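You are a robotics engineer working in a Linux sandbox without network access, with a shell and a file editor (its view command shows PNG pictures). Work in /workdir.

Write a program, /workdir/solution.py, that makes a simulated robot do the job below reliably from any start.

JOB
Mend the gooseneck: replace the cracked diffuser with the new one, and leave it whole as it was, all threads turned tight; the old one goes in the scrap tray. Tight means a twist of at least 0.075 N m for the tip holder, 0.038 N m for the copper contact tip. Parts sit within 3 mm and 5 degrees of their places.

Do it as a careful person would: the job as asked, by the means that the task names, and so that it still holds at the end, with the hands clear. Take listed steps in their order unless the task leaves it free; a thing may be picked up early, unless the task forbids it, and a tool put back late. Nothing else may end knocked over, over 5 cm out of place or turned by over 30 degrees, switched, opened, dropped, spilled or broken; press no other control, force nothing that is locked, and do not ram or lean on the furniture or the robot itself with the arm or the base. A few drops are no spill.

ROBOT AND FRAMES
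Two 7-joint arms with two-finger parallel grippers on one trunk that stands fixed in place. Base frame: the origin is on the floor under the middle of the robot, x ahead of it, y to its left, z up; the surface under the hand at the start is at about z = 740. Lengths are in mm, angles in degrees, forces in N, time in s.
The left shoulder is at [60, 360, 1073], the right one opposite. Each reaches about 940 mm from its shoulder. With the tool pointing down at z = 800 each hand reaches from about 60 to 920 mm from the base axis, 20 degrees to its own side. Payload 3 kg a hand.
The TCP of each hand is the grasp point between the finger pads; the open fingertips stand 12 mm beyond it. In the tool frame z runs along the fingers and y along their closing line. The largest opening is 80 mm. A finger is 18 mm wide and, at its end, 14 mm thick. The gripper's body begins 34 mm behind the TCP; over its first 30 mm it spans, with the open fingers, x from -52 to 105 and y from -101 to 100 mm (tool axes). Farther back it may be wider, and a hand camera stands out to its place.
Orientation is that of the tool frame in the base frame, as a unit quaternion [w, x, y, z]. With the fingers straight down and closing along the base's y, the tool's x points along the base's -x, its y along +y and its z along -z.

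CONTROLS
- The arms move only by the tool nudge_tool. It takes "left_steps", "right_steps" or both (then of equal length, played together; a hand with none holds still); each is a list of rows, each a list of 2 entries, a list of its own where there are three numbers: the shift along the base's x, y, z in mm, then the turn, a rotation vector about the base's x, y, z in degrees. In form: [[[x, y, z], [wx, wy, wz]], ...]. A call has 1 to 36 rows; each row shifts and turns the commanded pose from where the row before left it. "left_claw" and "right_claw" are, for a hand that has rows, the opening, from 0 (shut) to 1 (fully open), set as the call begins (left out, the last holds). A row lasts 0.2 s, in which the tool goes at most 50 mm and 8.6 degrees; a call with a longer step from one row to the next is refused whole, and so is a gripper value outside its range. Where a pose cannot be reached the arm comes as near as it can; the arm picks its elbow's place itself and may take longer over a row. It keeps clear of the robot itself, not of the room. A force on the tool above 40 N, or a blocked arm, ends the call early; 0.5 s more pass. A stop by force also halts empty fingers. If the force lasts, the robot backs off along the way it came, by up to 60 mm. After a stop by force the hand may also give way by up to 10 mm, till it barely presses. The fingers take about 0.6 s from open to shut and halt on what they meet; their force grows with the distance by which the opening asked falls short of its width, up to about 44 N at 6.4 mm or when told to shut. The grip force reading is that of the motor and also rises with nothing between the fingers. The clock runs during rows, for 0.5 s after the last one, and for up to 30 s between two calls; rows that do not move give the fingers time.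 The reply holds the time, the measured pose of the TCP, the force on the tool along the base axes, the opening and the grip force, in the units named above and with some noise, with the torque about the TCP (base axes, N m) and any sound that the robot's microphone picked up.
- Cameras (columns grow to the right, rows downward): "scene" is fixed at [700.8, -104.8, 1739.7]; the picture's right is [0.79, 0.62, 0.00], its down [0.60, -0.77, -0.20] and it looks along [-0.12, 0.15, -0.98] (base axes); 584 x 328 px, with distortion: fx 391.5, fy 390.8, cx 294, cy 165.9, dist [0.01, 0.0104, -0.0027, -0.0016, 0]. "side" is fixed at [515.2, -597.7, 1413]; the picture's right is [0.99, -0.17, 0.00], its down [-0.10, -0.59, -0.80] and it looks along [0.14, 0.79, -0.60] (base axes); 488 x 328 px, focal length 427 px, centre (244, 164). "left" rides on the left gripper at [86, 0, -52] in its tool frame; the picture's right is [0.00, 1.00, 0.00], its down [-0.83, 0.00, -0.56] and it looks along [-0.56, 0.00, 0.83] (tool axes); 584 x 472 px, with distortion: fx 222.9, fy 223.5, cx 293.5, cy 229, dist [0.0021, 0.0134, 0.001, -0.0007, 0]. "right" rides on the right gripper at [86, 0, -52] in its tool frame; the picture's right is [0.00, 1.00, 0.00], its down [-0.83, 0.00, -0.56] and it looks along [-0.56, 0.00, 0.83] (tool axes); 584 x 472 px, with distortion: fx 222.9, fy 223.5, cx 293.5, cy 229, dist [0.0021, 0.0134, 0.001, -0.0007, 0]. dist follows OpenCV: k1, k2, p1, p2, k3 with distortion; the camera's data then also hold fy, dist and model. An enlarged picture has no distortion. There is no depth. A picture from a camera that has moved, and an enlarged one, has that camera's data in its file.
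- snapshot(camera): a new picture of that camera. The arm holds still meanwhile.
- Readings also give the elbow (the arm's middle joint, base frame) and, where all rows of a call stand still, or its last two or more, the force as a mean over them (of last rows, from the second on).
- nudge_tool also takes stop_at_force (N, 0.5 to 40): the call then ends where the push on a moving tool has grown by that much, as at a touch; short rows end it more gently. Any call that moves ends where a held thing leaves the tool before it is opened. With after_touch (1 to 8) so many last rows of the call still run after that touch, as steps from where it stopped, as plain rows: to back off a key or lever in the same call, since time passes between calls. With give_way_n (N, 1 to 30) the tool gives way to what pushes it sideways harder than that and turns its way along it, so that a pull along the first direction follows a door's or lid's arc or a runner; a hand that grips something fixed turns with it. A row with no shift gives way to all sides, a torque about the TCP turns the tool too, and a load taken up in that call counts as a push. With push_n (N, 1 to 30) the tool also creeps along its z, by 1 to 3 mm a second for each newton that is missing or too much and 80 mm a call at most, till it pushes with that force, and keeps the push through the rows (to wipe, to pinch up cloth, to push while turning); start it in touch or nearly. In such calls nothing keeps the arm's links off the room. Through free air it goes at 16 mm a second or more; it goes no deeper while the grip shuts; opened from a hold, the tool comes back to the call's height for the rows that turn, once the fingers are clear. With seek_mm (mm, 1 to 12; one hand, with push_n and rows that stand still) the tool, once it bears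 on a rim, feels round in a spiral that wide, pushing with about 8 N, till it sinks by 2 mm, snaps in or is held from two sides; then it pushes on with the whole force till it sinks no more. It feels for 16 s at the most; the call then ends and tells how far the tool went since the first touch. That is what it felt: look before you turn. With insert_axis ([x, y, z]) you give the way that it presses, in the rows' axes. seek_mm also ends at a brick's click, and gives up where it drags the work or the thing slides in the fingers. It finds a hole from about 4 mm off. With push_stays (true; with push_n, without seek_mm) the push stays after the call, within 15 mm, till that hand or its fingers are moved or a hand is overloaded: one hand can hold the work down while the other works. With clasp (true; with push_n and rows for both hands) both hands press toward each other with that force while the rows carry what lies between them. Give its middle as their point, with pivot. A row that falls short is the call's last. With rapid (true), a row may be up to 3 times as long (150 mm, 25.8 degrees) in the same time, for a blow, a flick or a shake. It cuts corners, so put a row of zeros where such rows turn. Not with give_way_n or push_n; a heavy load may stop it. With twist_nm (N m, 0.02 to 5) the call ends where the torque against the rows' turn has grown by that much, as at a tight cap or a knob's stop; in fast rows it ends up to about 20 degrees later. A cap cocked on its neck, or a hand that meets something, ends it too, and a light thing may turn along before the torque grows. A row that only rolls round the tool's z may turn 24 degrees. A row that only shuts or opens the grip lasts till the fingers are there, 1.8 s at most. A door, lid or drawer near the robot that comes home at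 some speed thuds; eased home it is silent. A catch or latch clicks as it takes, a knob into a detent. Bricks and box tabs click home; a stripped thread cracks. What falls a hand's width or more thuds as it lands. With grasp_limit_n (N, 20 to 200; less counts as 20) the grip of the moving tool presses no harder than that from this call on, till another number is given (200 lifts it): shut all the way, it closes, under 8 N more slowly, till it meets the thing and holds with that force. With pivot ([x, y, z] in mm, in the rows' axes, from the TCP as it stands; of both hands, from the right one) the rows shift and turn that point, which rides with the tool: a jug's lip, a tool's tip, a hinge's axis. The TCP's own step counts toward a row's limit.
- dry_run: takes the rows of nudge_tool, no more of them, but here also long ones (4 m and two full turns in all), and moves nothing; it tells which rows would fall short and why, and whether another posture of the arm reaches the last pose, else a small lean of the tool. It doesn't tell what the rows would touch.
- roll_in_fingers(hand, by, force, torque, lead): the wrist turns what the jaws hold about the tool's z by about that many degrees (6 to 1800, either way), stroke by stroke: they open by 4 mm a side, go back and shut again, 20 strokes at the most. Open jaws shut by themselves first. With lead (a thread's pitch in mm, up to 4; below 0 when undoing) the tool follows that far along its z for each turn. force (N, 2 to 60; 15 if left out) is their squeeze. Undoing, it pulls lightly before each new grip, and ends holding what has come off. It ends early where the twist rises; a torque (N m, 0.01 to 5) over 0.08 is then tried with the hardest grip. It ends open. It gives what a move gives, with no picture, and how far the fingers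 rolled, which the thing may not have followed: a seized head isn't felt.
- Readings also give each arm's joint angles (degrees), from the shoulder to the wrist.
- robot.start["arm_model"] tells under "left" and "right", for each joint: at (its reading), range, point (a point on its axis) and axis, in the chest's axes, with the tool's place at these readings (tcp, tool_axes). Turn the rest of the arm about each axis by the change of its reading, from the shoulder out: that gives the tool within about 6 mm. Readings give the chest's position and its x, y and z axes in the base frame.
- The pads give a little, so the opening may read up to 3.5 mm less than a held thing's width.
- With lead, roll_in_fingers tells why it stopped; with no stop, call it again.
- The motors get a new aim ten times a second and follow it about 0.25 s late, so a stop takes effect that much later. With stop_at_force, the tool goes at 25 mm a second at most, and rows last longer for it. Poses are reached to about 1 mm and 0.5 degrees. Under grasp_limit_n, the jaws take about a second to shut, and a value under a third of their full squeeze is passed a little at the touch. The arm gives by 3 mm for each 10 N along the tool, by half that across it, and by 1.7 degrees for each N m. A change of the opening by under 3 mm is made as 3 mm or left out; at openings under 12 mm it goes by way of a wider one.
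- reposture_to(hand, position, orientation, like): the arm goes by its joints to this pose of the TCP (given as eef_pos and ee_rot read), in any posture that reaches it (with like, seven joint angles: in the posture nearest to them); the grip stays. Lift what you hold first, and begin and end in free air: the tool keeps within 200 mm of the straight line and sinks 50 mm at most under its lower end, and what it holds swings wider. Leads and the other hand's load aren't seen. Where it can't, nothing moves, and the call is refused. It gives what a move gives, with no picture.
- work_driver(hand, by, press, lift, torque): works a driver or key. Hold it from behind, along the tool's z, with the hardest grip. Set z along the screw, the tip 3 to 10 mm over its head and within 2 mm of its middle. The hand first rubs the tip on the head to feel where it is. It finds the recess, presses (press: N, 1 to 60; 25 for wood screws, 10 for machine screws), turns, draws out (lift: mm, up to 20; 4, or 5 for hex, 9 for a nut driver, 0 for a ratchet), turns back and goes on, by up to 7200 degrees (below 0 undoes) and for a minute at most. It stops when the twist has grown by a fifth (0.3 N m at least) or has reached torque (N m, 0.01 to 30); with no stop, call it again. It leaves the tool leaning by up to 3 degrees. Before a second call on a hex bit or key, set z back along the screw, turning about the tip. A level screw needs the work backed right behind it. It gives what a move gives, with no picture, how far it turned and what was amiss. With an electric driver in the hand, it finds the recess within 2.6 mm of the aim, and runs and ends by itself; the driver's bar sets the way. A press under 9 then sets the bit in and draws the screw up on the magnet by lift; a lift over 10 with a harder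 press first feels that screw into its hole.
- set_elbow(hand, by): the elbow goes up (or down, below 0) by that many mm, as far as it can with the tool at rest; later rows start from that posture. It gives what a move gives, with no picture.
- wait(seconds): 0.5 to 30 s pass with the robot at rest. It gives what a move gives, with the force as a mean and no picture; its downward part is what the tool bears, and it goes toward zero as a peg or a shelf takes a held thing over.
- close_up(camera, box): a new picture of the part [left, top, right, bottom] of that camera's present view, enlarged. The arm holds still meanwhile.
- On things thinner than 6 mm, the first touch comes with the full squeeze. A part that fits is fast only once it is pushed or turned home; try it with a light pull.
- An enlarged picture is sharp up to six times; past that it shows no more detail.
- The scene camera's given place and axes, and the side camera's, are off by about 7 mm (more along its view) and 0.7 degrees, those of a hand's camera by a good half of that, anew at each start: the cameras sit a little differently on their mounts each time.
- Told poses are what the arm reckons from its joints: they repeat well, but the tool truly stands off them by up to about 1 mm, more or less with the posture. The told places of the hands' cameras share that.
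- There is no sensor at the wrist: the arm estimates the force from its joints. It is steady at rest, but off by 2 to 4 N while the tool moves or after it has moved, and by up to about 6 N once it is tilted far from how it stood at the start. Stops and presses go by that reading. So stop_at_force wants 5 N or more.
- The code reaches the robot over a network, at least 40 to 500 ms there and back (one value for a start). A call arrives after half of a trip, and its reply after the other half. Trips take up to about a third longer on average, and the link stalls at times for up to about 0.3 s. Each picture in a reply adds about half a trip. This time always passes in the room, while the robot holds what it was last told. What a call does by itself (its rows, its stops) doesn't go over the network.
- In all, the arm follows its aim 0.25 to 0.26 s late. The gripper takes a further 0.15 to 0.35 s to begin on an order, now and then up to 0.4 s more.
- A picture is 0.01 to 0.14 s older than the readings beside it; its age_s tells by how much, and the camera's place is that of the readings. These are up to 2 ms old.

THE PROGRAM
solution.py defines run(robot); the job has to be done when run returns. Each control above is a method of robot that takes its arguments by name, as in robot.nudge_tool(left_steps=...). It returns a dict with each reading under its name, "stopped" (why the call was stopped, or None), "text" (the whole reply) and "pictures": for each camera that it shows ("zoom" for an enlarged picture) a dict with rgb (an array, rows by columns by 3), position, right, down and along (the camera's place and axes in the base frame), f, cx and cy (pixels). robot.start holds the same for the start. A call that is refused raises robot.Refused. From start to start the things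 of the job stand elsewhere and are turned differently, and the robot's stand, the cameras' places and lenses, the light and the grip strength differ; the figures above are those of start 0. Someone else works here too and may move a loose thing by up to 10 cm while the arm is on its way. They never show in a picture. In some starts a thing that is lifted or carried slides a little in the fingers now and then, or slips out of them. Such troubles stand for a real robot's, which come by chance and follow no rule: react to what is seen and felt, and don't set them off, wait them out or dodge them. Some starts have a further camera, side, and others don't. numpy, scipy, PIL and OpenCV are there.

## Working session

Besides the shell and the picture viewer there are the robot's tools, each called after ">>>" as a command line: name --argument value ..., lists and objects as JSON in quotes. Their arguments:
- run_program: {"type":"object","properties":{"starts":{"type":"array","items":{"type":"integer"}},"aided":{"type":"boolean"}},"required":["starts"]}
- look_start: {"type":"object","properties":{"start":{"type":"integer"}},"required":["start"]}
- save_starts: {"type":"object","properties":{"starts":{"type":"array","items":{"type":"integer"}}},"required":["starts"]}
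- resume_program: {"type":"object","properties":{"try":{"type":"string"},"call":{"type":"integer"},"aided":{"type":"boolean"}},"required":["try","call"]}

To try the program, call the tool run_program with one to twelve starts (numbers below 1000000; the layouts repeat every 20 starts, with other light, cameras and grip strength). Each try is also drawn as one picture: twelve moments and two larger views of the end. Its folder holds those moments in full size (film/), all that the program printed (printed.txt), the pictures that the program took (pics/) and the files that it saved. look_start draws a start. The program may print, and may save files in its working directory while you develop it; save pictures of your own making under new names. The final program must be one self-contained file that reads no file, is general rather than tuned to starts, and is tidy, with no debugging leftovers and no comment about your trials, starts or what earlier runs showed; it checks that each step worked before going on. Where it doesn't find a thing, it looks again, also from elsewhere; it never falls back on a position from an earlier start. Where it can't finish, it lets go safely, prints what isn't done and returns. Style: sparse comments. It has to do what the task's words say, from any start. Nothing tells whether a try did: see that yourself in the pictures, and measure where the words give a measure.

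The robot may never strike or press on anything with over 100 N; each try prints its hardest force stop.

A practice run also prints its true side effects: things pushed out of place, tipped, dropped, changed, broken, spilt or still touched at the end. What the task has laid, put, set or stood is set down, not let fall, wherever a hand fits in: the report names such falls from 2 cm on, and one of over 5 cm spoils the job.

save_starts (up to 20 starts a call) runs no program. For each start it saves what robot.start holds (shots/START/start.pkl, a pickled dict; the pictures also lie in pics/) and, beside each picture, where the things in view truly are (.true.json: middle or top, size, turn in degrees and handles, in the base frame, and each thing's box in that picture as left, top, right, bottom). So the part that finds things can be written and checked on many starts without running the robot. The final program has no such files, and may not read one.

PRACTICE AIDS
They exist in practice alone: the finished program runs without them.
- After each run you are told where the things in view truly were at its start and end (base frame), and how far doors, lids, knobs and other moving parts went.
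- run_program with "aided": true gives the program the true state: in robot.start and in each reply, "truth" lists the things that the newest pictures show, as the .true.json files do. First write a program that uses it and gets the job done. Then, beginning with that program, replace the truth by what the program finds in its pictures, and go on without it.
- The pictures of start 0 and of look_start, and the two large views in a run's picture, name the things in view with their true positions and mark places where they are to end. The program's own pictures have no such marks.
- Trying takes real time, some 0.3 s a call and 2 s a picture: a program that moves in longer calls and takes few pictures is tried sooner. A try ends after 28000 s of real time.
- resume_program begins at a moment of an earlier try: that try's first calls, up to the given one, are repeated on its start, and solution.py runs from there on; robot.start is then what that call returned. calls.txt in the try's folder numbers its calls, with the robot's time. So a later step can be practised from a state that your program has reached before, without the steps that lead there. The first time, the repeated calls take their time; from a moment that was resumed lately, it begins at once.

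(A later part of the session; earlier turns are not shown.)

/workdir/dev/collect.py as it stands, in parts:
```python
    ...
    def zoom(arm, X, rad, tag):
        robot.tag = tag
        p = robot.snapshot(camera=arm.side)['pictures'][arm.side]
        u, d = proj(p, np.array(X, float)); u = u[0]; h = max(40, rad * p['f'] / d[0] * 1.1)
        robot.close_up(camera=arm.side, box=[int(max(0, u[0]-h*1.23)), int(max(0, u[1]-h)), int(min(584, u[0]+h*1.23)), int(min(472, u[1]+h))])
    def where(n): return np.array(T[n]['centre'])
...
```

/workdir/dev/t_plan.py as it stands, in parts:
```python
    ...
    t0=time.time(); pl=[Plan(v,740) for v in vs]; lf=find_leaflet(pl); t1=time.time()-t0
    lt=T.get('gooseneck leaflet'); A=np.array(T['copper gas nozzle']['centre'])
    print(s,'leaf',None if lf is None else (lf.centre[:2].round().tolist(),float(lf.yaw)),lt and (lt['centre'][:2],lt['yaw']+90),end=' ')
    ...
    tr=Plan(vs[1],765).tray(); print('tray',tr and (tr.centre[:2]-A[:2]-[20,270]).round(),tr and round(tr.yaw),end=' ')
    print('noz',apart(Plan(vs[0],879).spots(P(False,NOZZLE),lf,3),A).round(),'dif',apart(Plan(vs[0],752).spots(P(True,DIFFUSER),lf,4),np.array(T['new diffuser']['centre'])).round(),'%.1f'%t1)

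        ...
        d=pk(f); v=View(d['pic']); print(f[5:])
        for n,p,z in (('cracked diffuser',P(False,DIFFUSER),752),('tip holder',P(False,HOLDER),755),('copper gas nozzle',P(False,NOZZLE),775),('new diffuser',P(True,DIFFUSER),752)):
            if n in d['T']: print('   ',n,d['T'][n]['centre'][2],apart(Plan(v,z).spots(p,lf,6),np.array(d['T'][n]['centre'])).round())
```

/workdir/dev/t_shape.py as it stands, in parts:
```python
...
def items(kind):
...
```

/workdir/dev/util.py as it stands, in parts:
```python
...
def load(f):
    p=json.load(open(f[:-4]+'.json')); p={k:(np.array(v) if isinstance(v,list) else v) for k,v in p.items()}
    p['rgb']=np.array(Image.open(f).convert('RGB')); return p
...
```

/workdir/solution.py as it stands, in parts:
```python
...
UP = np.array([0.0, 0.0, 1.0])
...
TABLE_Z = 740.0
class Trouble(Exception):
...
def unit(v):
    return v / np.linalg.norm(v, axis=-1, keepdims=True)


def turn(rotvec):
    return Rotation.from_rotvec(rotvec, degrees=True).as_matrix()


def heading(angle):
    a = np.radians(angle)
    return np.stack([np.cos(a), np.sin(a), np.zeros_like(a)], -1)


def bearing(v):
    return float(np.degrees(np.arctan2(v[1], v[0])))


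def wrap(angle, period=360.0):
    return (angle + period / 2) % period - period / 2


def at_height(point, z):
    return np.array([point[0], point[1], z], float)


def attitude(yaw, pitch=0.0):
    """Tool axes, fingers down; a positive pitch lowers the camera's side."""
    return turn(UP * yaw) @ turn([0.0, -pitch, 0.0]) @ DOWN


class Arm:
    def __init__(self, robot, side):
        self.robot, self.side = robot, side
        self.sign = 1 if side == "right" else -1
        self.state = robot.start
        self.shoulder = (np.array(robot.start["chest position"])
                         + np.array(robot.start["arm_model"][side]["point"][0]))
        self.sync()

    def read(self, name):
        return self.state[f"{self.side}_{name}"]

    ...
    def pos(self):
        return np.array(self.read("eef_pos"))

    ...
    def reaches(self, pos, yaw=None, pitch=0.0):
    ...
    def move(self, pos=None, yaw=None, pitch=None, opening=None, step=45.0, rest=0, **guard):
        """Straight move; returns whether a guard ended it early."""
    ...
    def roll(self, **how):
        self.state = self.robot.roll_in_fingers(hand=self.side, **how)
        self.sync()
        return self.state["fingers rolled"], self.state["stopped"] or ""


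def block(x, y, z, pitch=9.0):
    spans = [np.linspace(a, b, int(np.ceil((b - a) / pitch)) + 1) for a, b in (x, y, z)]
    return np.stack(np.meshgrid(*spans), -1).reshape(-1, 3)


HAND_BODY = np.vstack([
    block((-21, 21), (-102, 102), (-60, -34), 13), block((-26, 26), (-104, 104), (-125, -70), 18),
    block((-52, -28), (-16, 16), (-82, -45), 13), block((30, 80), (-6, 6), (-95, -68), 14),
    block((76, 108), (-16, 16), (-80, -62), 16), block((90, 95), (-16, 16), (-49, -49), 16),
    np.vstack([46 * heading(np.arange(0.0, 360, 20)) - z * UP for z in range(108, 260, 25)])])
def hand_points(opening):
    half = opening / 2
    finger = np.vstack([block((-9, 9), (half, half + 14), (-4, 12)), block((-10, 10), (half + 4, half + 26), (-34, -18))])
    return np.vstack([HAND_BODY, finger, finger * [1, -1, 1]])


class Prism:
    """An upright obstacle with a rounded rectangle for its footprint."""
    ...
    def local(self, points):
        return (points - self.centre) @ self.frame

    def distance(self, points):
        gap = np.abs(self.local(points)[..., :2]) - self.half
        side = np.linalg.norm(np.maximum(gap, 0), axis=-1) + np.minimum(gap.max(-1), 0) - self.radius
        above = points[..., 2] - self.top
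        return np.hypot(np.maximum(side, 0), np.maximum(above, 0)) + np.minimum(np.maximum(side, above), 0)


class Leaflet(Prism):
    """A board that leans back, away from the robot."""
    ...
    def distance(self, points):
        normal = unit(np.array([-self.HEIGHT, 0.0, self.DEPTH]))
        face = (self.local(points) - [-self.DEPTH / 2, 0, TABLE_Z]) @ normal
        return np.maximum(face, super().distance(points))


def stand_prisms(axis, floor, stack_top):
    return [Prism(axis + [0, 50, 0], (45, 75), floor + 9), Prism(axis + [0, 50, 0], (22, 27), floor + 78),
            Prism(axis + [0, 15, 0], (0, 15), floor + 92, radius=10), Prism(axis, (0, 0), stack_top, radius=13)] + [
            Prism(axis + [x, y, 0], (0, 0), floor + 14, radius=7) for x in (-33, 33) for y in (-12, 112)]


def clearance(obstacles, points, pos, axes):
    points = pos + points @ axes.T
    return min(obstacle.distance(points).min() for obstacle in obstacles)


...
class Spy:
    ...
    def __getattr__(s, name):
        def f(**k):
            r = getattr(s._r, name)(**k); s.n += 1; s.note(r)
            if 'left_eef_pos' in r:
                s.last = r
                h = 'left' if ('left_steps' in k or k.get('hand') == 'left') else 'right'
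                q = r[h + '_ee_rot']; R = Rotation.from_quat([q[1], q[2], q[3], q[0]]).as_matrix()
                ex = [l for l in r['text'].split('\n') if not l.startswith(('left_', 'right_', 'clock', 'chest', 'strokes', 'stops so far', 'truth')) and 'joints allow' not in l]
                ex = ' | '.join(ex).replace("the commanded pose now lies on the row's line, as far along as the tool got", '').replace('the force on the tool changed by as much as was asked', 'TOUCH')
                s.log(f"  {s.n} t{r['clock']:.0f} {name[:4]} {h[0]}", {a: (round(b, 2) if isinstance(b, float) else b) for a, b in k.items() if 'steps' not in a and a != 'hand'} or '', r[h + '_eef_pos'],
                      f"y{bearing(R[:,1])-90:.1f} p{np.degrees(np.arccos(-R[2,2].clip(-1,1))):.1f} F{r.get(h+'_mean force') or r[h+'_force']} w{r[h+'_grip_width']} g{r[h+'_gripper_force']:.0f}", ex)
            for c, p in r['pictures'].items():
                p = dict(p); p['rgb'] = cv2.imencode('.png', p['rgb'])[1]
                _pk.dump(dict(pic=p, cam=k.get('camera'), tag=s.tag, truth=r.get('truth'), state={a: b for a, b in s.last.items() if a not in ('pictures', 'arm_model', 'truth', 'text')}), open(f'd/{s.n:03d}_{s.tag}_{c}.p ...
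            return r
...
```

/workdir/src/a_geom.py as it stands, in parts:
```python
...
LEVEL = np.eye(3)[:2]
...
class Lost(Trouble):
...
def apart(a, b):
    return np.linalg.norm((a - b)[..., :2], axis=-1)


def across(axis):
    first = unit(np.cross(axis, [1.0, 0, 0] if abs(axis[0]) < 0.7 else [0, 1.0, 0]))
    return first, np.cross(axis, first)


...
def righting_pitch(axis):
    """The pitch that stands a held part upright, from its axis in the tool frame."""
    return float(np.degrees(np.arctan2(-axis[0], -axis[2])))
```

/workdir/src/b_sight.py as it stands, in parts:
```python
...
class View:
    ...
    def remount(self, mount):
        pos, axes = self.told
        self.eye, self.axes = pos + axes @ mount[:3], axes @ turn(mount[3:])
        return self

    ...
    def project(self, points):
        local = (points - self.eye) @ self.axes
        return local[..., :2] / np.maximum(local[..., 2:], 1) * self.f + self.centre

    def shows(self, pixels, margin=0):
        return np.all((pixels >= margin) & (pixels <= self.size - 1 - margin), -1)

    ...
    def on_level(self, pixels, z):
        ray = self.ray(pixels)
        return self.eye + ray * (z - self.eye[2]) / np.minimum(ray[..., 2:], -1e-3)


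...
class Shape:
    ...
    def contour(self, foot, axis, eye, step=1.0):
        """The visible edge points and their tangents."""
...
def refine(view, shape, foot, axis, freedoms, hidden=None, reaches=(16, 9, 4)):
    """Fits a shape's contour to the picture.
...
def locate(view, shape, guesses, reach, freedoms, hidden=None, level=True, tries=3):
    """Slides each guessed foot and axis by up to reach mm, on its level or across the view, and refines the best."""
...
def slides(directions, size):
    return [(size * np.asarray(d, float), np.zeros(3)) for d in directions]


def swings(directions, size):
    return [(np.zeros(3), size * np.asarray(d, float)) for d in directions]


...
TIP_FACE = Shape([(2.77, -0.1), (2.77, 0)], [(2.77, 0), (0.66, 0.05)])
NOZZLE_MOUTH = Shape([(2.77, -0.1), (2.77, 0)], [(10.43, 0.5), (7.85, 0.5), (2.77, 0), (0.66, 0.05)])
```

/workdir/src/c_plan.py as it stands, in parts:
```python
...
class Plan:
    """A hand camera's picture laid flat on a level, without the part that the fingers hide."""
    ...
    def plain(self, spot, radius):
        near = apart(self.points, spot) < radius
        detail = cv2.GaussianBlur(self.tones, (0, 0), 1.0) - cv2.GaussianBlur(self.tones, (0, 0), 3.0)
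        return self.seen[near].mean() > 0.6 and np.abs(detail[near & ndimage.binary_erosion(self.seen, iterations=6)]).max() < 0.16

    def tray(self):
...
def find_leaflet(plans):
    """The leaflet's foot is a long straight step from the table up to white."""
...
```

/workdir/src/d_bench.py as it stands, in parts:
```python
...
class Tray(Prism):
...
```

```bash
cd /workdir; cat > src/f_job.py <<'E'


TIP_HEIGHT = 180.5
CRUISE_HEIGHT = 265.0
HOLDER_TORQUE = 0.16
TIP_TORQUE = 0.07
YAWS = range(-240, 241, 10)
LOOSE = slides(LEVEL, 4) + slides([UP], 1.5) + swings(LEVEL, 2) + swings([UP], 6)


class Part:
    """A part and where it is. Its seat on the post, and the entry where it first has to fit, are heights of its foot."""

    def __init__(self, name, shape, width, grip, side_grip, seat, entry, pale=False, slope=0.0):
        self.name, self.shape, self.width, self.grip, self.side_grip = name, shape, width, grip, side_grip
        self.seat, self.entry, self.pale, self.slope = seat, entry, pale, slope
        self.foot, self.axis, self.last_seen, self.held = None, UP, None, None
        self.flats, self.failed_grasps = None, []

    @property
    def middle(self):
        return self.foot + self.axis * self.shape.length / 2

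    @property
    def upright(self):
        return self.axis[2] > 0.97

    def place(self, foot, axis):
        self.foot, self.axis = foot, axis
        self.last_seen = self.middle

    def lose(self, near):
        self.foot, self.flats, self.last_seen = None, None, near

    def lowest(self, rise):
        """The height of the part's lowest point over its foot, given the sine of its axis's rise."""
        radii, heights = self.shape.outline.T
        return np.min(np.multiply.outer(rise, heights) - np.multiply.outer(np.sqrt(np.maximum(1 - rise ** 2, 0)), radii), -1)

    def obstacle(self):
        radius, length = self.shape.radius, self.shape.length
        lean = np.linalg.norm(self.axis[:2])
        top = self.middle[2] + abs(self.axis[2]) * length / 2 + lean * radius
        return Prism(self.middle, (max(0, lean * length / 2 - radius), 0), top, bearing(self.axis), radius)

    def resting(self, foot, axis, stand):
        """For the part at this foot and axis in the tool: the cost, pitch and TCP height of its best put-down."""
        pitches = np.arange(-70.0, 71)
        ups = np.column_stack([-np.sin(np.radians(pitches)), 0 * pitches, -np.cos(np.radians(pitches))])
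        rises = np.clip(ups @ axis, -1, 1)
        heights = -(ups @ foot + self.lowest(rises))
        tilts = np.degrees(np.arccos(np.abs(rises) if self.shape is DIFFUSER else rises))
        costs = np.where(tilts < 12, 2 * tilts, 60 * stand + 2 * np.abs(tilts - 90 - self.slope)) + 0.1 * np.abs(pitches)
        costs += 100 * np.maximum(0, 1.5 - heights - (hand_points(40) @ ups.T).min(0))
        best = np.argmin(costs)
        return costs[best], pitches[best], heights[best]


class Job:
    def __init__(self, robot):
        self.robot = robot
        self.main, self.helper = self.hands = Hand(robot, "right"), Hand(robot, "left")
        self.nozzle = Part("nozzle", NOZZLE, 25.7, grip=58, side_grip=52, seat=97, entry=142)
        self.holder = Part("tip holder", HOLDER, 15, grip=15.5, side_grip=19, seat=139.5, entry=146, slope=7.5)
        self.old = Part("cracked diffuser", DIFFUSER, 18.8, grip=16, side_grip=18, seat=115.5, entry=139)
        self.new = Part("new diffuser", DIFFUSER, 18.8, grip=16, side_grip=18, seat=115.5, entry=139, pale=True)
        self.parts = self.nozzle, self.holder, self.old, self.new
        self.floor = TABLE_Z
        self.post = self.tray = self.leaflet = None
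        self.bad_spots = []

    # Moving about

    @property
    def cruise(self):
        return self.floor + CRUISE_HEIGHT

    def other(self, hand):
        return self.hands[hand is self.hands[0]]

    def rise(self, hand):
        if hand.pos[2] < self.cruise - 5:
            hand.move(hand.within_reach(at_height(hand.pos, self.cruise), hand.yaw, hand.pitch))

    def withdraw(self, hand):
        home = np.array([420.0, -480.0 * hand.sign, self.floor + 390])
        if np.linalg.norm(hand.pos - home) > 20:
            self.rise(hand)
            hand.move(home, 0, 0)

    def travel(self, hand, point, yaw, pitch=0.0, opening=None, height=CRUISE_HEIGHT):
        self.withdraw(self.other(hand))
        self.rise(hand)
        hand.move(hand.within_reach(at_height(point, self.floor + height), yaw, pitch), yaw, pitch, opening=opening)

    def on_post(self, part):
        return part.foot is not None and apart(part.foot, self.post) < 8 and part.foot[2] > self.floor + 80

    def obstacles(self, but):
        parts = [part.obstacle() for part in self.parts if part.foot is not None and part is not but]
        return stand_prisms(self.post, self.floor) + parts + [thing for thing in (self.tray, self.leaflet) if thing]

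    def choose(self, hand, part, ways):
        """Of ways given as (cost, TCP, yaw, pitch, opening), the best that is clear and that the arm can follow."""
        obstacles, ranked = self.obstacles(part), []
        for cost, tcp, yaw, pitch, opening in ways:
            if hand.reaches(tcp, yaw, pitch) and hand.reaches(tcp + 55 * UP, yaw, pitch):
                points = tcp + hand_points(opening) @ attitude(yaw, pitch).T
                room = clearance(obstacles, points)
                if room > 1.5 and points[:, 2].min() > self.floor + 0.5:
                    cost += 40 / room + max(0, 25 - room) + 0.02 * abs(yaw - hand.yaw)
                    ranked.append((cost, tcp, yaw, pitch, opening))
        for _, tcp, yaw, pitch, opening in sorted(ranked, key=lambda way: way[0])[:40]:
            above = hand.within_reach(at_height(tcp, self.cruise), yaw, pitch)
            if pitch == 0 or hand.can_follow([(above, yaw, pitch), (tcp, yaw, pitch)]):
                return tcp, yaw, pitch, opening
        return None

    # Looking

    def survey(self):
        for x in (600, 500, 680):
            for hand in self.hands:
                hand.move([x, -215 * hand.sign, self.floor + 390], 0, 0, opening=80)
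            views = [hand.look() for hand in self.hands]
            plans = [Plan(view, self.floor) for view in views]
            self.leaflet = self.leaflet or find_leaflet(plans)
            for hand, view, plan in zip(self.hands, views, plans):
                hand.table_tones = plan.table
                self.tray = Plan(view, self.floor + Tray.HEIGHT).tray() or self.tray
                if self.post is None:
                    self.post = self.find_post(hand, view)
                if self.new.foot is None:
                    self.scan(hand, view, self.new)
            if self.leaflet and self.tray and self.post is not None and self.new.foot is not None:
                break
        if self.post is None or not self.tray:
            raise Lost("the gooseneck or the scrap tray is not to be seen")
        if not self.main.reaches(at_height(self.post, self.cruise)):
            self.main, self.helper = self.helper, self.main

    def find_post(self, hand, view):
        seat = self.floor + self.nozzle.seat
        for spot in Plan(view, seat + NOZZLE.length / 2).spots(self.nozzle, self.leaflet, 4):
            close, foot = hand.zoom(spot, 75), at_height(spot, seat)
            for reach in (35, 10):
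                foot, _, share = locate(close, NOZZLE, [(at_height(foot, seat), UP)], reach, slides(np.eye(3), 5))
            if share > 0.55:
                return at_height(foot, 0)
        return None

    def sight_tip(self, hand, tip):
        """The contact tip's end in the nozzle's mouth, as the camera places it, with the view."""
        view = hand.zoom(tip, 26)
        ray = unit(tip - view.eye)
        guesses = [(tip + depth * ray, UP) for depth in (-10, -5, 0, 5, 10)]
        mouth, _, share = locate(view, NOZZLE_MOUTH, guesses, 15, slides(np.eye(3), 4), level=False)
        face, _, face_share = refine(view, TIP_FACE, mouth, UP, slides(across(ray), 0.5), reaches=(5, 3))
        if min(share, face_share) < 0.6:
            raise Trouble("the contact tip is not to be seen in the nozzle")
        return view, face

    def calibrate(self, hand):
        """Sights the tip from all round, which gives both its place and the camera's seat on the hand."""
        tip, sights = at_height(self.post, self.floor + TIP_HEIGHT), []
        self.travel(hand, tip, 0, opening=80)
        for height, yaw in ((85, 0), (22, 0), (22, 90), (22, 180), (85, 180)):
            yaw *= hand.sign
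            hand.move(hand.within_reach(tip + height * UP, yaw), yaw, 0)
            view, seen = self.sight_tip(hand, tip)
            sights.append((view, (seen - view.eye) @ view.axes))
            if yaw == 0:
                tip = seen
        if hand is self.main:
            self.gauge_height(hand, tip)

        def misses(unknown):
            point, mount, rows = at_height(unknown, self.floor + TIP_HEIGHT), unknown[2:], []
            for view, seen in sights:
                miss, ray = (point - view.remount(mount).eye) @ view.axes - seen, unit(seen)
                rows.append(miss - 0.6 * ray * (miss @ ray))
            return np.r_[np.concatenate(rows) / 0.1, mount[:3] / 4, mount[3:] / 0.5]

        fit = least_squares(misses, np.r_[tip[:2], np.zeros(6)])
        if np.abs(fit.fun).max() > 8:
            raise Trouble("the views of the tip disagree")
        hand.post, hand.mount = at_height(fit.x, 0), fit.x[2:]
        if hand is self.main:
            self.post = hand.post
            for part in (self.nozzle, self.holder, self.old):
                part.place(at_height(self.post, self.floor + part.seat), UP)

    def gauge_height(self, hand, tip):
        """Touches the nozzle's mouth with the shut fingertips."""
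        hand.move(tip + 28 * UP, 0, 0, opening=0)
        if not hand.shift(-28 * UP, 2, touch=6):
            raise Trouble("the nozzle is not where it was seen")
        self.floor = hand.pos[2] - 12.5 - TIP_HEIGHT
        hand.shift(20 * UP)

    def recognise(self, hand, view, part, foot, axis, share):
        """Takes a fit for the part's place if it is good and of the right colour."""
        if share < 0.6:
            return False
        outline = view.project(part.shape.contour(foot, axis, view.eye)[0])
        inside = cv2.fillConvexPoly(np.zeros(view.size[::-1], np.uint8), cv2.convexHull(outline.astype(np.int32)), 1)
        tint = (np.median(view.tones[inside > 0], 0) - hand.table_tones) @ [0, 0.6, 1]
        if part.shape is DIFFUSER and (tint < 0.25) != part.pale:
            return False
        if part.shape is DIFFUSER and axis[2] < -0.3:
            foot, axis = foot + axis * DIFFUSER.length, -axis
        part.place(foot, axis)
        return True

    def examine(self, hand, part, spot, leaning=False):
        """Looks closely for the part, standing or lying, about a spot."""
        shape = part.shape
        view = hand.zoom(spot, 32 + shape.length / 2)
        base = self.floor + Tray.BOTTOM * (self.tray is not None and self.tray.room(spot) > 0)
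        rises = np.radians([-part.slope] + leaning * [-25, -12, 12, 25, 45])
        axes = [UP] + [heading(float(a)) * np.cos(rise) + UP * np.sin(rise)
                       for rise in rises for a in range(0, 180 if shape is DIFFUSER and rise == 0 else 360, 12)]
        guesses = []
        for axis in axes:
            middle = view.on_level(view.project(spot), base - part.lowest(axis[2]) + axis[2] * shape.length / 2)
            guesses.append((middle - axis * shape.length / 2, axis))
        return self.recognise(hand, view, part, *locate(view, shape, guesses, 25, LOOSE, tries=5))

    def examine_post(self, hand, part):
        seat, travel = at_height(hand.post, self.floor + part.seat), part.entry - part.seat + 3
        view = hand.zoom(seat + UP * (part.shape.length + travel) / 2, (part.shape.length + travel) / 2 + 10)
        guesses = [(seat + height * UP, UP) for height in np.arange(0, travel, 2)]
        freedoms = slides(LEVEL, 0.6) + slides([UP], 2) + swings(LEVEL, 1)
        return self.recognise(hand, view, part, *locate(view, part.shape, guesses, 1.5, freedoms))

    def scan(self, hand, view, part, leaning=False):
        """Examines the likeliest spots of a wide view."""
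        level = self.floor + part.shape.radius
        spots = list(Plan(view, level).spots(part, self.leaflet, 8))
        if part is not self.new and part.last_seen is not None:
            spots.sort(key=lambda spot: apart(spot, part.last_seen))
        if self.tray and view.shows(view.project(at_height(self.tray.centre, level)), 30):
            spots += [at_height(self.tray.centre + k * self.tray.frame[:, 0], level) for k in (0, -40, 40)]
        return any(self.examine(hand, part, spot, leaning) for spot in spots)

    def overlook(self, point, prefer, twist=0, height=CRUISE_HEIGHT):
        """Brings a hand's camera over a point and returns that hand."""
        hand = min((prefer, self.other(prefer)), key=lambda hand: max(800, apart(point, hand.shoulder)))
        yaw = hand.azimuth(point) + twist * hand.sign
        self.travel(hand, point - 20 * heading(yaw), yaw, opening=80, height=height)
        return hand

    def find(self, part, prefer):
        """Brings the part's place up to date, searching the bench if it has gone."""
        if self.on_post(part):
            return
        if part.foot is not None and self.examine(self.overlook(part.middle, prefer), part, part.middle):
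            return
        near = self.post if part.last_seen is None else part.last_seen
        part.lose(near)
        self.robot.wait(seconds=2)
        if apart(near, self.post) < 40:
            self.travel(self.main, self.post, 0, opening=80)
            if self.examine_post(self.main, part):
                return
        sweep = [(self.post + [dx, dy, 0], 0) for dy in (-50, -380, 300) for dx in (-20, -220)]
        for leaning in (False, True):
            for point, twist in [(near, 0), (near, 100)] + sweep + [(near, 180), (near, -80)]:
                hand = self.overlook(point, prefer, twist, 360)
                if self.scan(hand, hand.look(), part, leaning):
                    self.examine(self.overlook(part.middle, prefer, twist), part, part.middle, leaning)
                    return
        raise Lost(f"the {part.name} is nowhere to be seen")

    def inspect(self, hand, part):
        """Measures how the part sits in the fingers."""
        shape, (foot, axis) = part.shape, part.held
        middle = foot + axis * shape.length / 2
        view = hand.zoom(hand.world(middle), shape.length / 2 + 14)
        ray = unit(hand.world(middle) - view.eye)

        def behind_pads(points):
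            x, y, z = (hand.local(points) - [hand.lens[0], 0, hand.lens[2]]).T
            return (np.abs(np.degrees(np.arctan2(-x, z)) - 57) < 8) & (np.abs(y) > hand.width / 2 - 2.2)

        x, y, z = hand.axes.T
        freedoms = slides([x, z], 2) + slides([y], 0.7) + swings([y], 3) + swings([x, z], 0.7)
        for tilts, reach in (((0, -3, 3), 6), (range(-42, 43, 6), 14)):
            swung = [turn([0, tilt, 0]) for tilt in tilts]
            guesses = [(hand.world(swing @ foot) + depth * ray, hand.axes @ swing @ axis)
                       for swing in swung for depth in np.arange(-reach, reach + 1, 2)]
            seen, seen_axis, share = locate(view, shape, guesses, reach + 2, freedoms, behind_pads, level=False)
            if share > 0.62:
                part.held = hand.local(seen), seen_axis @ hand.axes
                return True
        return False

    # Taking up and putting down

    def grasps(self, hand, part, stand):
        shape = part.shape
        if part.upright:
            grip = part.middle + UP * (part.grip - shape.length / 2)
            ways = [(0 if part.flats is None else 0.4 * abs(wrap(yaw - part.flats, 60)), grip, yaw, pitch, part.width, 0)
                    for yaw, pitch in product(YAWS, (0,) if self.on_post(part) else (0, 15, -15, 30, -30))]
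        else:
            ways = []
            for round_, skew, pitch, lift in product(range(-360, 361, 180), (0, 20, -20, 90), (32, 16, 0, -25, -40, -52), (0, 7)):
                along = part.side_grip if skew == 0 else shape.length / 2
                if shape is DIFFUSER and (round_ % 360 == 0) == (pitch > 0):
                    along = shape.length - along
                width = shape.length * abs(np.sin(np.radians(skew))) + 2 * shape.radius * np.cos(np.radians(skew))
                ways.append((40 * bool(skew) + 15 * lift, part.foot + along * part.axis,
                             bearing(part.axis) + round_ + skew, pitch, width, lift))
        base = part.foot[2] + part.lowest(part.axis[2])
        for cost, tcp, yaw, pitch, width, lift in ways:
            axes = attitude(yaw, pitch)
            tcp = at_height(tcp, max(tcp[2], base + 1.5 - (hand_points(0)[len(HAND_BODY):] @ axes[2]).min()) + lift)
            if not hand.reaches(tcp, yaw, pitch) or part.obstacle().distance(tcp + HAND_BODY @ axes.T).min() < 2:
                continue
            cost += part.resting((part.foot - tcp) @ axes, part.axis @ axes, stand)[0] + 0.1 * abs(pitch)
            cost += 80 * (part.upright and pitch != 0)
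            cost += 150 * sum(np.linalg.norm(np.r_[tcp, yaw, pitch] - failed) < 15 for failed in part.failed_grasps)
            for margin in (24, 10):
                if width + margin <= 80:
                    yield cost + (24 - margin), tcp, yaw, pitch, width + margin

    def grasp(self, hand, part, tcp, yaw, pitch, opening):
        mounted, before, length = self.on_post(part), part.middle, part.shape.length
        self.travel(hand, tcp, yaw, pitch, opening)
        hand.move(at_height(tcp, max(tcp[2] + 30, part.obstacle().top + 28)), yaw, pitch)
        if mounted:
            seen = self.examine_post(hand, part)
            tcp = at_height(hand.post, part.foot[2] + part.grip)
        else:
            view = hand.zoom(before, length / 2 + 18)
            seen = self.recognise(hand, view, part, *locate(view, part.shape, [(part.foot, part.axis)], 8, LOOSE))
            tcp = tcp + np.clip(part.middle - before, [-9, -9, -0.5], [9, 9, 3])
        if not seen and (mounted or pitch == 0):
            part.lose(before)
            raise Trouble(f"the {part.name} is no longer where it was")
        blocked = hand.move(tcp + 8 * UP, yaw, pitch, 5, touch=8)
        if not blocked:
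            hand.centre(np.zeros(3), tcp)
            hand.shift(UP * (tcp[2] - hand.pos[2]), 4, touch=8)
            part.held = hand.local(part.foot) * [1, 0 if part.upright else 1, 1], part.axis @ hand.axes
            if mounted and part is self.holder:
                self.unscrew(hand)
            else:
                hand.grip(0)
        if blocked or not part.width - 7 < hand.width < max(length, part.width) + 3:
            part.failed_grasps.append(np.r_[tcp, yaw, pitch])
            hand.grip(opening)
            raise Trouble(f"the fingers missed the {part.name}")
        hand.holding, part.foot = part, None
        hand.shift(20 * UP, 4)
        if mounted:
            hand.shift(UP * (self.floor + (TIP_HEIGHT if part is self.nozzle else self.holder.entry) + part.grip + 8 - hand.pos[2]))
        self.rise(hand)

    def unscrew(self, hand):
        for force in (25, 25, 25, 45, 45):
            if "come off" in hand.roll(by=-1800, lead=-1, force=force)[1]:
                return
        raise Trouble("the tip holder does not come off")

    def fetch(self, part, hand, straight=False):
        """Ends with the part in this hand; a lying or far one is first stood where that hand can take it from above."""
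        for _ in range(5):
            self.find(part, hand)
            for taker in (hand, self.other(hand)):
                way = self.choose(taker, part, self.grasps(taker, part, part is not self.old))
                if way:
                    break
            else:
                raise Trouble(f"no hand can get at the {part.name}")
            self.grasp(taker, part, *way)
            if taker is hand and not (straight and (way[2] != 0 or abs(part.held[1][2]) < 0.97)):
                return
            self.put_aside(taker, part, hand)
        raise Trouble(f"the {part.name} does not stay standing")

    def put_down(self, hand, part, spot):
        """Sets the held part down by touch; returns False if the hand has no room there."""
        self.inspect(hand, part)
        foot, axis = part.held
        _, pitch, height = part.resting(foot, axis, part is not self.old)
        ways = []
        for yaw in YAWS:
            axes = attitude(yaw, pitch)
            outward = heading(hand.azimuth(spot))
            tcp = at_height(spot - axes @ (foot + axis * part.shape.length / 2), spot[2] + height)
            cost = 30 * outward @ (axes @ axis - axes[:, 2]) + 0.05 * abs(yaw - hand.azimuth(spot)) * (abs(pitch) < 20)
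            ways.append((cost, tcp, yaw, pitch, min(80, hand.width + 18)))
        way = self.choose(hand, part, ways)
        if not way:
            return False
        tcp, yaw, pitch, opening = way
        self.travel(hand, tcp, yaw, pitch)
        hand.move(tcp + 18 * UP, yaw, pitch)
        if not hand.shift(-26 * UP, 3, touch=6) or hand.pos[2] > tcp[2] + 9:
            self.rise(hand)
            return False
        part.flats = yaw if part is self.holder and hand.width < 14.6 and abs(pitch) < 5 else None
        part.place(hand.world(foot), hand.axes @ axis)
        hand.grip(opening)
        hand.shift(25 * UP, 6)
        self.rise(hand)
        return True

    def free_spots(self, part, hands):
        """Places on the bench well away from everything, the nearest to the gooseneck first."""
        spots = at_height(self.post, self.floor) + block((-200, 100), (-400, 200), (0, 0), 25)
        costs = 0.2 * apart(spots, self.post + [-60, -60, 0])
        for obstacle in self.obstacles(part):
            tall = obstacle.top > self.floor + 60
            costs += np.maximum(0, 110 + 40 * tall + 50 * (part is self.nozzle) - obstacle.distance(spots))
        for spot in spots[np.argsort(costs)]:
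            if all(330 < apart(spot, hand.shoulder) < 730 for hand in hands) and all(apart(spot, bad) > 60 for bad in self.bad_spots):
                yield spot

    def put_aside(self, hand, part, taker=None):
        for _, spot in zip(range(6), self.free_spots(part, (hand, taker or hand))):
            self.travel(hand, spot, 10 * round(hand.azimuth(spot) / 10))
            if Plan(hand.look(), self.floor).plain(spot, 50) and self.put_down(hand, part, spot):
                if not self.examine(hand, part, part.middle):
                    self.find(part, hand)
                return
            self.bad_spots.append(spot)
        self.bad_spots = []
        raise Trouble(f"there is no room to put the {part.name} down")

    # The steps

    def take_off(self, part):
        self.find(part, self.main)
        if self.on_post(part):
            self.fetch(part, self.main)
            self.put_aside(self.main, part)

    def scrap(self, part):
        hand = min(self.hands, key=lambda hand: apart(self.tray.centre, hand.shoulder))
        self.fetch(part, hand)
        for height in (CRUISE_HEIGHT, 360):
            self.travel(hand, self.tray.centre, 0, height=height)
            self.tray = Plan(hand.look(), self.floor + Tray.HEIGHT).tray() or self.tray
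            if apart(self.tray.centre, hand.pos) < 60:
                break
        if not self.put_down(hand, part, at_height(self.tray.centre, self.floor + Tray.BOTTOM)):
            raise Trouble("the hand does not get into the tray")
        self.check_scrapped(part, hand)

    def check_scrapped(self, part, hand):
        self.find(part, hand)
        if self.tray.room(part.middle) < 0:
            raise Trouble(f"the {part.name} is not in the tray")

    def offer(self, hand, part, yaw):
        """Lowers the held part onto the post until it bears, and returns how high its foot then stands."""
        self.travel(hand, hand.post, yaw)
        heights = [TIP_HEIGHT + 5] * (part is self.nozzle) + [self.holder.entry + 6] * (part is not self.nozzle) + [part.entry + 2.5]
        probes = [np.zeros(3)] * 2 + [radius * heading(angle + 45 * radius) for radius in (0.8, 1.5) for angle in (0, 180, 90, 270)]
        for stage, probe in enumerate([np.zeros(3)] * len(heights) + probes):
            if not self.inspect(hand, part):
                raise Trouble(f"the {part.name} is not to be made out in the fingers")
            foot, axis = part.held
            pitch = righting_pitch(axis)
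            if abs(pitch) > (3 if part is self.holder else 12) or abs(foot[2] - part.grip) > 0.4 * part.grip:
                raise Trouble(f"the {part.name} has shifted in the fingers")
            if stage == 0:
                hand.move(at_height(hand.post, self.floor + heights[0] + 4) - attitude(yaw, pitch) @ foot, yaw, pitch)
                continue
            hand.centre(foot, hand.post + probe)
            goal = heights[stage] if stage < len(heights) else part.seat - 3
            touched = hand.shift(UP * (self.floor + goal - hand.world(foot)[2]), 3, touch=7)
            height = hand.world(foot)[2] - self.floor
            if stage >= len(heights) and height < part.entry - (0 if part is self.holder else 8):
                return height
            if touched:
                hand.shift(3 * UP)
        raise Trouble(f"the {part.name} does not go onto the post")

    def seated(self, part):
        return self.on_post(part) and part.foot[2] < self.floor + part.seat + 1.3

    def let_go_and_check(self, hand, part):
        hand.grip(part.width + 24)
        hand.shift(UP * (self.floor + part.seat + part.shape.length + 30 - hand.pos[2]))
        if not self.examine_post(hand, part):
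            part.lose(self.post)
        if not self.seated(part):
            raise Trouble(f"the {part.name} is not in its seat")

    def fit_diffuser(self, part):
        self.find(part, self.main)
        if not self.seated(part):
            self.fetch(part, self.main, straight=True)
            self.offer(self.main, part, 0)
            self.let_go_and_check(self.main, part)

    def tighten(self, hand, force, torque, turns):
        rolled = 0.0
        while rolled < 360 * turns:
            angle, why = hand.roll(by=min(1800, 360 * turns), lead=1, force=force, torque=torque)
            rolled += max(angle, 30)
            if "torque asked for" in why:
                return
        raise Trouble("the thread does not come tight")

    def fit_holder(self, part):
        hand = self.main
        self.fetch(part, hand, straight=True)
        self.offer(hand, part, 180 * hand.sign)
        hand.move(hand.pos - 1.5 * UP, 0, 0)
        hand.holding = None
        part.lose(self.post)
        self.tighten(hand, 25, HOLDER_TORQUE, 6)
        self.let_go_and_check(hand, part)

    def tighten_tip(self, part):
        hand = self.main
        self.travel(hand, hand.post, 0, opening=26)
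        hand.move(at_height(hand.post, self.floor + TIP_HEIGHT + 16), 0, 0)
        hand.centre(np.zeros(3), hand.post)
        hand.shift(UP * (self.floor + TIP_HEIGHT - 9.5 - hand.pos[2]), 5, touch=8)
        self.tighten(hand, 45, TIP_TORQUE, 2)
        self.let_go_and_check(hand, part)

    def fit_nozzle(self, part):
        hand = self.main
        self.fetch(part, hand, straight=True)
        height = self.offer(hand, part, 0)
        hand.shift(UP * (part.seat - 12 - height), 2, touch=24)
        self.let_go_and_check(hand, part)

    def regroup(self):
        """Ends with both hands empty and up."""
        for hand in self.hands:
            for _ in range(3):
                try:
                    if not hand.holding and hand.pos[2] < self.cruise - 5 and hand.width > 4:
                        hand.grip(min(80, hand.width + 8))
                    self.rise(hand)
                    if hand.holding:
                        self.put_aside(hand, hand.holding)
                    break
                except Trouble as trouble:
                    print(trouble)

    def attempt(self, step, subject):
        for _ in range(7):
            try:
                step(subject)
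                return True
            except (Trouble, self.robot.Refused) as trouble:
                print(trouble)
                self.regroup()
                if isinstance(trouble, Lost):
                    break
        return False

    def steps(self):
        return [("look over the bench", lambda _: self.survey(), None),
                ("measure the gooseneck", lambda _: self.calibrate(self.main), None),
                ("measure it with the other hand", lambda _: self.calibrate(self.helper), None),
                ("take off the nozzle", self.take_off, self.nozzle),
                ("unscrew the tip holder", self.take_off, self.holder),
                ("put the cracked diffuser in the scrap tray", self.scrap, self.old),
                ("fit the new diffuser", self.fit_diffuser, self.new),
                ("screw the tip holder tight", self.fit_holder, self.holder),
                ("tighten the contact tip", self.tighten_tip, self.holder),
                ("push the nozzle home", self.fit_nozzle, self.nozzle)]

    def mend(self, steps):
        undone = []
        for index, (words, step, subject) in enumerate(steps):
            if not self.attempt(step, subject):
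                undone.append(words)
                if subject is not self.old or self.on_post(self.old):
                    undone += [words for words, _, _ in steps[index + 1:]]
                    break
        for hand in self.hands:
            self.attempt(self.withdraw, hand)
        print("Not done: " + "; ".join(undone) + "." if undone else "The gooseneck is mended.")


def run(robot):
    job = Job(robot)
    job.mend(job.steps())
E
sed -i 's/        self.tip = None/        self.post = None/' src/e_hand.py
cat > dev/spy2.py <<'E'


import pickle as _pk, time as _time, os as _os, traceback as _tb, builtins as _bi
np.set_printoptions(precision=2, suppress=True, linewidth=200)
_LOG = open('log.txt', 'a', buffering=1)
def LOG(*a): _bi.print(*a, file=_LOG)
def print(*a): _bi.print(f'[{SPY.n}]', *a); LOG('!!!', *a)
SPY = None
class Spy:
    def __init__(s, robot, n=0):
        global SPY; SPY = s
        s._r = robot; s.start = robot.start; s.Refused = robot.Refused; s.n = n; s.truth = {}; s.last = robot.start; s.job = None; s.hook = None; s.pic = None
        s.note(robot.start); _os.makedirs('d', exist_ok=True); _os.makedirs('st', exist_ok=True)
    def note(s, r):
        for t in r.get('truth') or []: s.truth[t['name']] = t
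    def __getattr__(s, name):
        def f(**k):
            if s.hook: s.hook(name, k)
            r = getattr(s._r, name)(**k); s.n += 1; s.note(r)
            if name == 'dry_run': LOG(f'  {s.n} dry', r['text'][:200].replace('\n', ' | '))
            elif 'left_eef_pos' in r:
                s.last = r
                h = 'left' if ('left_steps' in k or k.get('hand') == 'left') else 'right'
                q = r[h + '_ee_rot']; R = Rotation.from_quat([q[1], q[2], q[3], q[0]]).as_matrix(); yaw = bearing(R[:, 1]) - 90
                ex = [l for l in r['text'].split('\n') if not l.startswith(('left_', 'right_', 'clock', 'chest', 'strokes', 'stops so far', 'truth')) and 'joints allow' not in l]
                ex = ' | '.join(ex).replace("the commanded pose now lies on the row's line, as far along as the tool got", '').replace('the force on the tool changed by as much as was asked', 'TOUCH')
                LOG(f"  {s.n} t{r['clock']:.0f} {name[:4]} {h[0]}", ' '.join(f'{a[-5:]}={round(float(b), 2)}' for a, b in k.items() if 'steps' not in a and a != 'hand'), r[h + '_eef_pos'],
                    f"y{wrap(yaw):.1f} p{np.degrees(np.arctan2(R[:,2] @ heading(yaw), -R[2,2])):.1f} F{r[h+'_force']} w{r[h+'_grip_width']} g{r[h+'_gripper_force']:.0f}", ex)
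            for c, p in r['pictures'].items():
                p = dict(p); p['rgb'] = cv2.imencode('.png', p['rgb'])[1]
                s.pic = dict(pic=p, cam=k.get('camera'), truth=r.get('truth'), state={a: b for a, b in s.last.items() if a not in ('pictures', 'arm_model', 'truth', 'text')}, fits=[])
                s.picfile = f'd/{s.n:03d}_{c}.pk'; s.save()
            return r
        return f
    def save(s): _pk.dump(s.pic, open(s.picfile, 'wb'))

def _wrap(obj, name, after=None, before=None):
    old = obj[name] if isinstance(obj, dict) else getattr(obj, name)
    def new(*a, **k):
        if before: before(*a, **k)
        r = old(*a, **k)
        if after: after(r, *a, **k)
        return r
    if isinstance(obj, dict): obj[name] = new
    else: setattr(obj, name, new)
_TN = {'nozzle': 'copper gas nozzle'}
def _tr(part):
    t = SPY.truth.get(_TN.get(part.name, part.name)); return f" TRUE {t['centre']} tilt {t['tilt']}" if t else ''
def _shape(s): return [k for k in ('NOZZLE', 'HOLDER', 'DIFFUSER', 'NOZZLE_MOUTH') if globals()[k] is s][0]
def _loc(r, view, shape, *a, **k):
    SPY.pic['fits'].append((_shape(shape), r, view.eye, view.axes)); SPY.save(); LOG(f'      fit@{SPY.n}', _shape(shape), r[0], r[1], f'{r[2]:.2f}')
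_wrap(globals(), 'locate', _loc)
def _rec(r, job, hand, view, part, foot, axis, share):
    tint = 0
    if share > 0.4:
        o = view.project(part.shape.contour(foot, axis, view.eye)[0]); m = cv2.fillConvexPoly(np.zeros(view.size[::-1], np.uint8), cv2.convexHull(o.astype(np.int32)), 1)
        tint = np.median(view.tones[m > 0], 0) - hand.table_tones
    LOG('      REC', part.name, r, f'{share:.2f}', 'tint', tint, 'foot_h %.1f' % (foot[2] - job.floor), _tr(part))
_wrap(Job, 'recognise', _rec)
_wrap(Job, 'inspect', lambda r, job, hand, part: LOG('      HELD', part.name, r, part.held[0], 'lean %.1f' % righting_pitch(part.held[1]), 'foot-post', hand.world(part.held[0]) - at_height(hand.post, job.floor), _tr(part)))
_wrap(Job, 'choose', lambda r, job, hand, part, ways: LOG('      WAY', hand.side, part.name, r))
_wrap(Job, 'calibrate', lambda r, job, hand: LOG('      CAL', hand.side, hand.post, hand.mount, 'floor %.2f' % job.floor))
_wrap(Job, 'survey', lambda r, job: LOG('      SURVEY', job.post, job.tray.centre, job.leaflet and (job.leaflet.centre, job.leaflet.yaw)))
_wrap(Job, 'offer', lambda r, job, hand, part, yaw: LOG('      OFFER', part.name, r))
def _dump(job, step, subject):
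    names = [w for w, s, u in job.steps() if s == step and u is subject]
    LOG('=== STEP', SPY.n, names or step.__name__)
    st = dict(job={k: getattr(job, k) for k in ('floor', 'post', 'bad_spots')}, tray=job.tray and (job.tray.centre, job.tray.yaw), leaflet=job.leaflet and (job.leaflet.centre, job.leaflet.yaw),
              hands=[{k: getattr(h, k) for k in ('mount', 'post', 'table_tones')} for h in job.hands], parts=[{k: getattr(p, k) for k in ('foot', 'axis', 'last_seen', 'flats')} for p in job.parts], start=START)
    _pk.dump(st, open(f'st/{SPY.n:03d}.pk', 'wb'))
_wrap(Job, 'attempt', before=_dump)
START = None
def make_job(robot, resume=None):
    global START
    if resume is None:
        START = {k: robot.start[k] for k in ('chest position', 'arm_model')}; START['pictures'] = {c: robot.start['pictures'][c] for c in ('left', 'right')}
        START['first'] = {k: v for k, v in robot.start.items() if k not in ('pictures', 'truth')}
        job = Job(Spy(robot))
    else:
        st = _pk.load(open(f'/workdir/runs/{resume[0]}/st/{resume[1]:03d}.pk', 'rb')); START = st['start']
        spy = Spy(robot, resume[1]); now = robot.start; spy.start = dict(START['first'], pictures=START['pictures'])
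        job = Job(spy); job.__dict__.update(st['job']); job.tray = Tray(*st['tray']); job.leaflet = st['leaflet'] and Leaflet(*st['leaflet'])
        if 'left_eef_pos' not in now: now = spy.wait(seconds=0.5)
        for h, s in zip(job.hands, st['hands']): h.__dict__.update(s); h.note(now)
        for p, s in zip(job.parts, st['parts']): p.__dict__.update(s)
    SPY.job = job
    return job
def run(robot):
    job = make_job(robot); job.mend(job.steps())
E
cat > dev/build.sh <<'E'
#!/bin/bash
cd /workdir; cat src/[a-f]_*.py dev/spy2.py "$@" > solution.py; python -c "import ast;ast.parse(open('solution.py').read())"; python -m pyflakes solution.py 2>/dev/null | grep -v redefin
E
chmod +x dev/build.sh; dev/build.sh
```

```text
(no output)
```

>>> run_program --starts '[2,6]' --aided true

```text
start 2: the program ran to its end; ended at 822 s after 405 calls; force stops 0; side effects: none; picture: runs/020_start2/film.png
truly, at the start (base frame, mm): new diffuser middle [790.0, -61.0, 752.0], turned 135.0 degrees; copper contact tip middle [660.0, -60.0, 906.0], turned -90.0 degrees; copper gas nozzle middle [660.0, -60.0, 879.0], turned -90.0 degrees; scrap tray inside top [680.0, 210.0, 744.0], turned -90.0 degrees; scrap tray middle [680.0, 210.0, 755.0], turned -90.0 degrees
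truly, at the end (base frame, mm): new diffuser middle [660.0, -60.0, 867.0], turned -80.0 degrees; copper contact tip middle [660.0, -60.0, 906.0], turned -89.0 degrees; copper gas nozzle middle [661.0, -60.0, 879.0], turned -89.0 degrees; cracked diffuser middle [676.0, 209.0, 756.0], turned -90.0 degrees; scrap tray inside top [680.0, 210.0, 744.0], turned -90.0 degrees
[144] the new diffuser has shifted in the fingers
[170] the new diffuser slipped out of the fingers
[217] the new diffuser has shifted in the fingers
[224] the right arm was stopped or fell short
[232] the right arm was stopped or fell short
[264] the new diffuser has shifted in the fingers
[291] the new diffuser slipped out of the fingers
[405] The gooseneck is mended.

start 6: the program ran to its end; ended at 553 s after 211 calls; force stops 0; side effects: none; picture: runs/020_start6/film.png
truly, at the start (base frame, mm): new diffuser middle [804.0, -120.0, 752.0], turned -120.0 degrees; copper contact tip middle [660.0, -160.0, 906.0], turned -90.0 degrees; copper gas nozzle middle [660.0, -160.0, 879.0], turned -90.0 degrees; scrap tray inside top [680.0, 110.0, 744.0], turned -90.0 degrees; scrap tray middle [680.0, 110.0, 755.0], turned -90.0 degrees
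truly, at the end (base frame, mm): new diffuser middle [660.0, -160.0, 867.0], turned -141.0 degrees; copper contact tip middle [660.0, -160.0, 906.0], turned -174.0 degrees; copper gas nozzle middle [660.0, -160.0, 879.0], turned -89.0 degrees; cracked diffuser middle [678.0, 108.0, 756.0], turned -90.0 degrees; scrap tray inside top [680.0, 110.0, 744.0], turned -90.0 degrees
[211] The gooseneck is mended.
```

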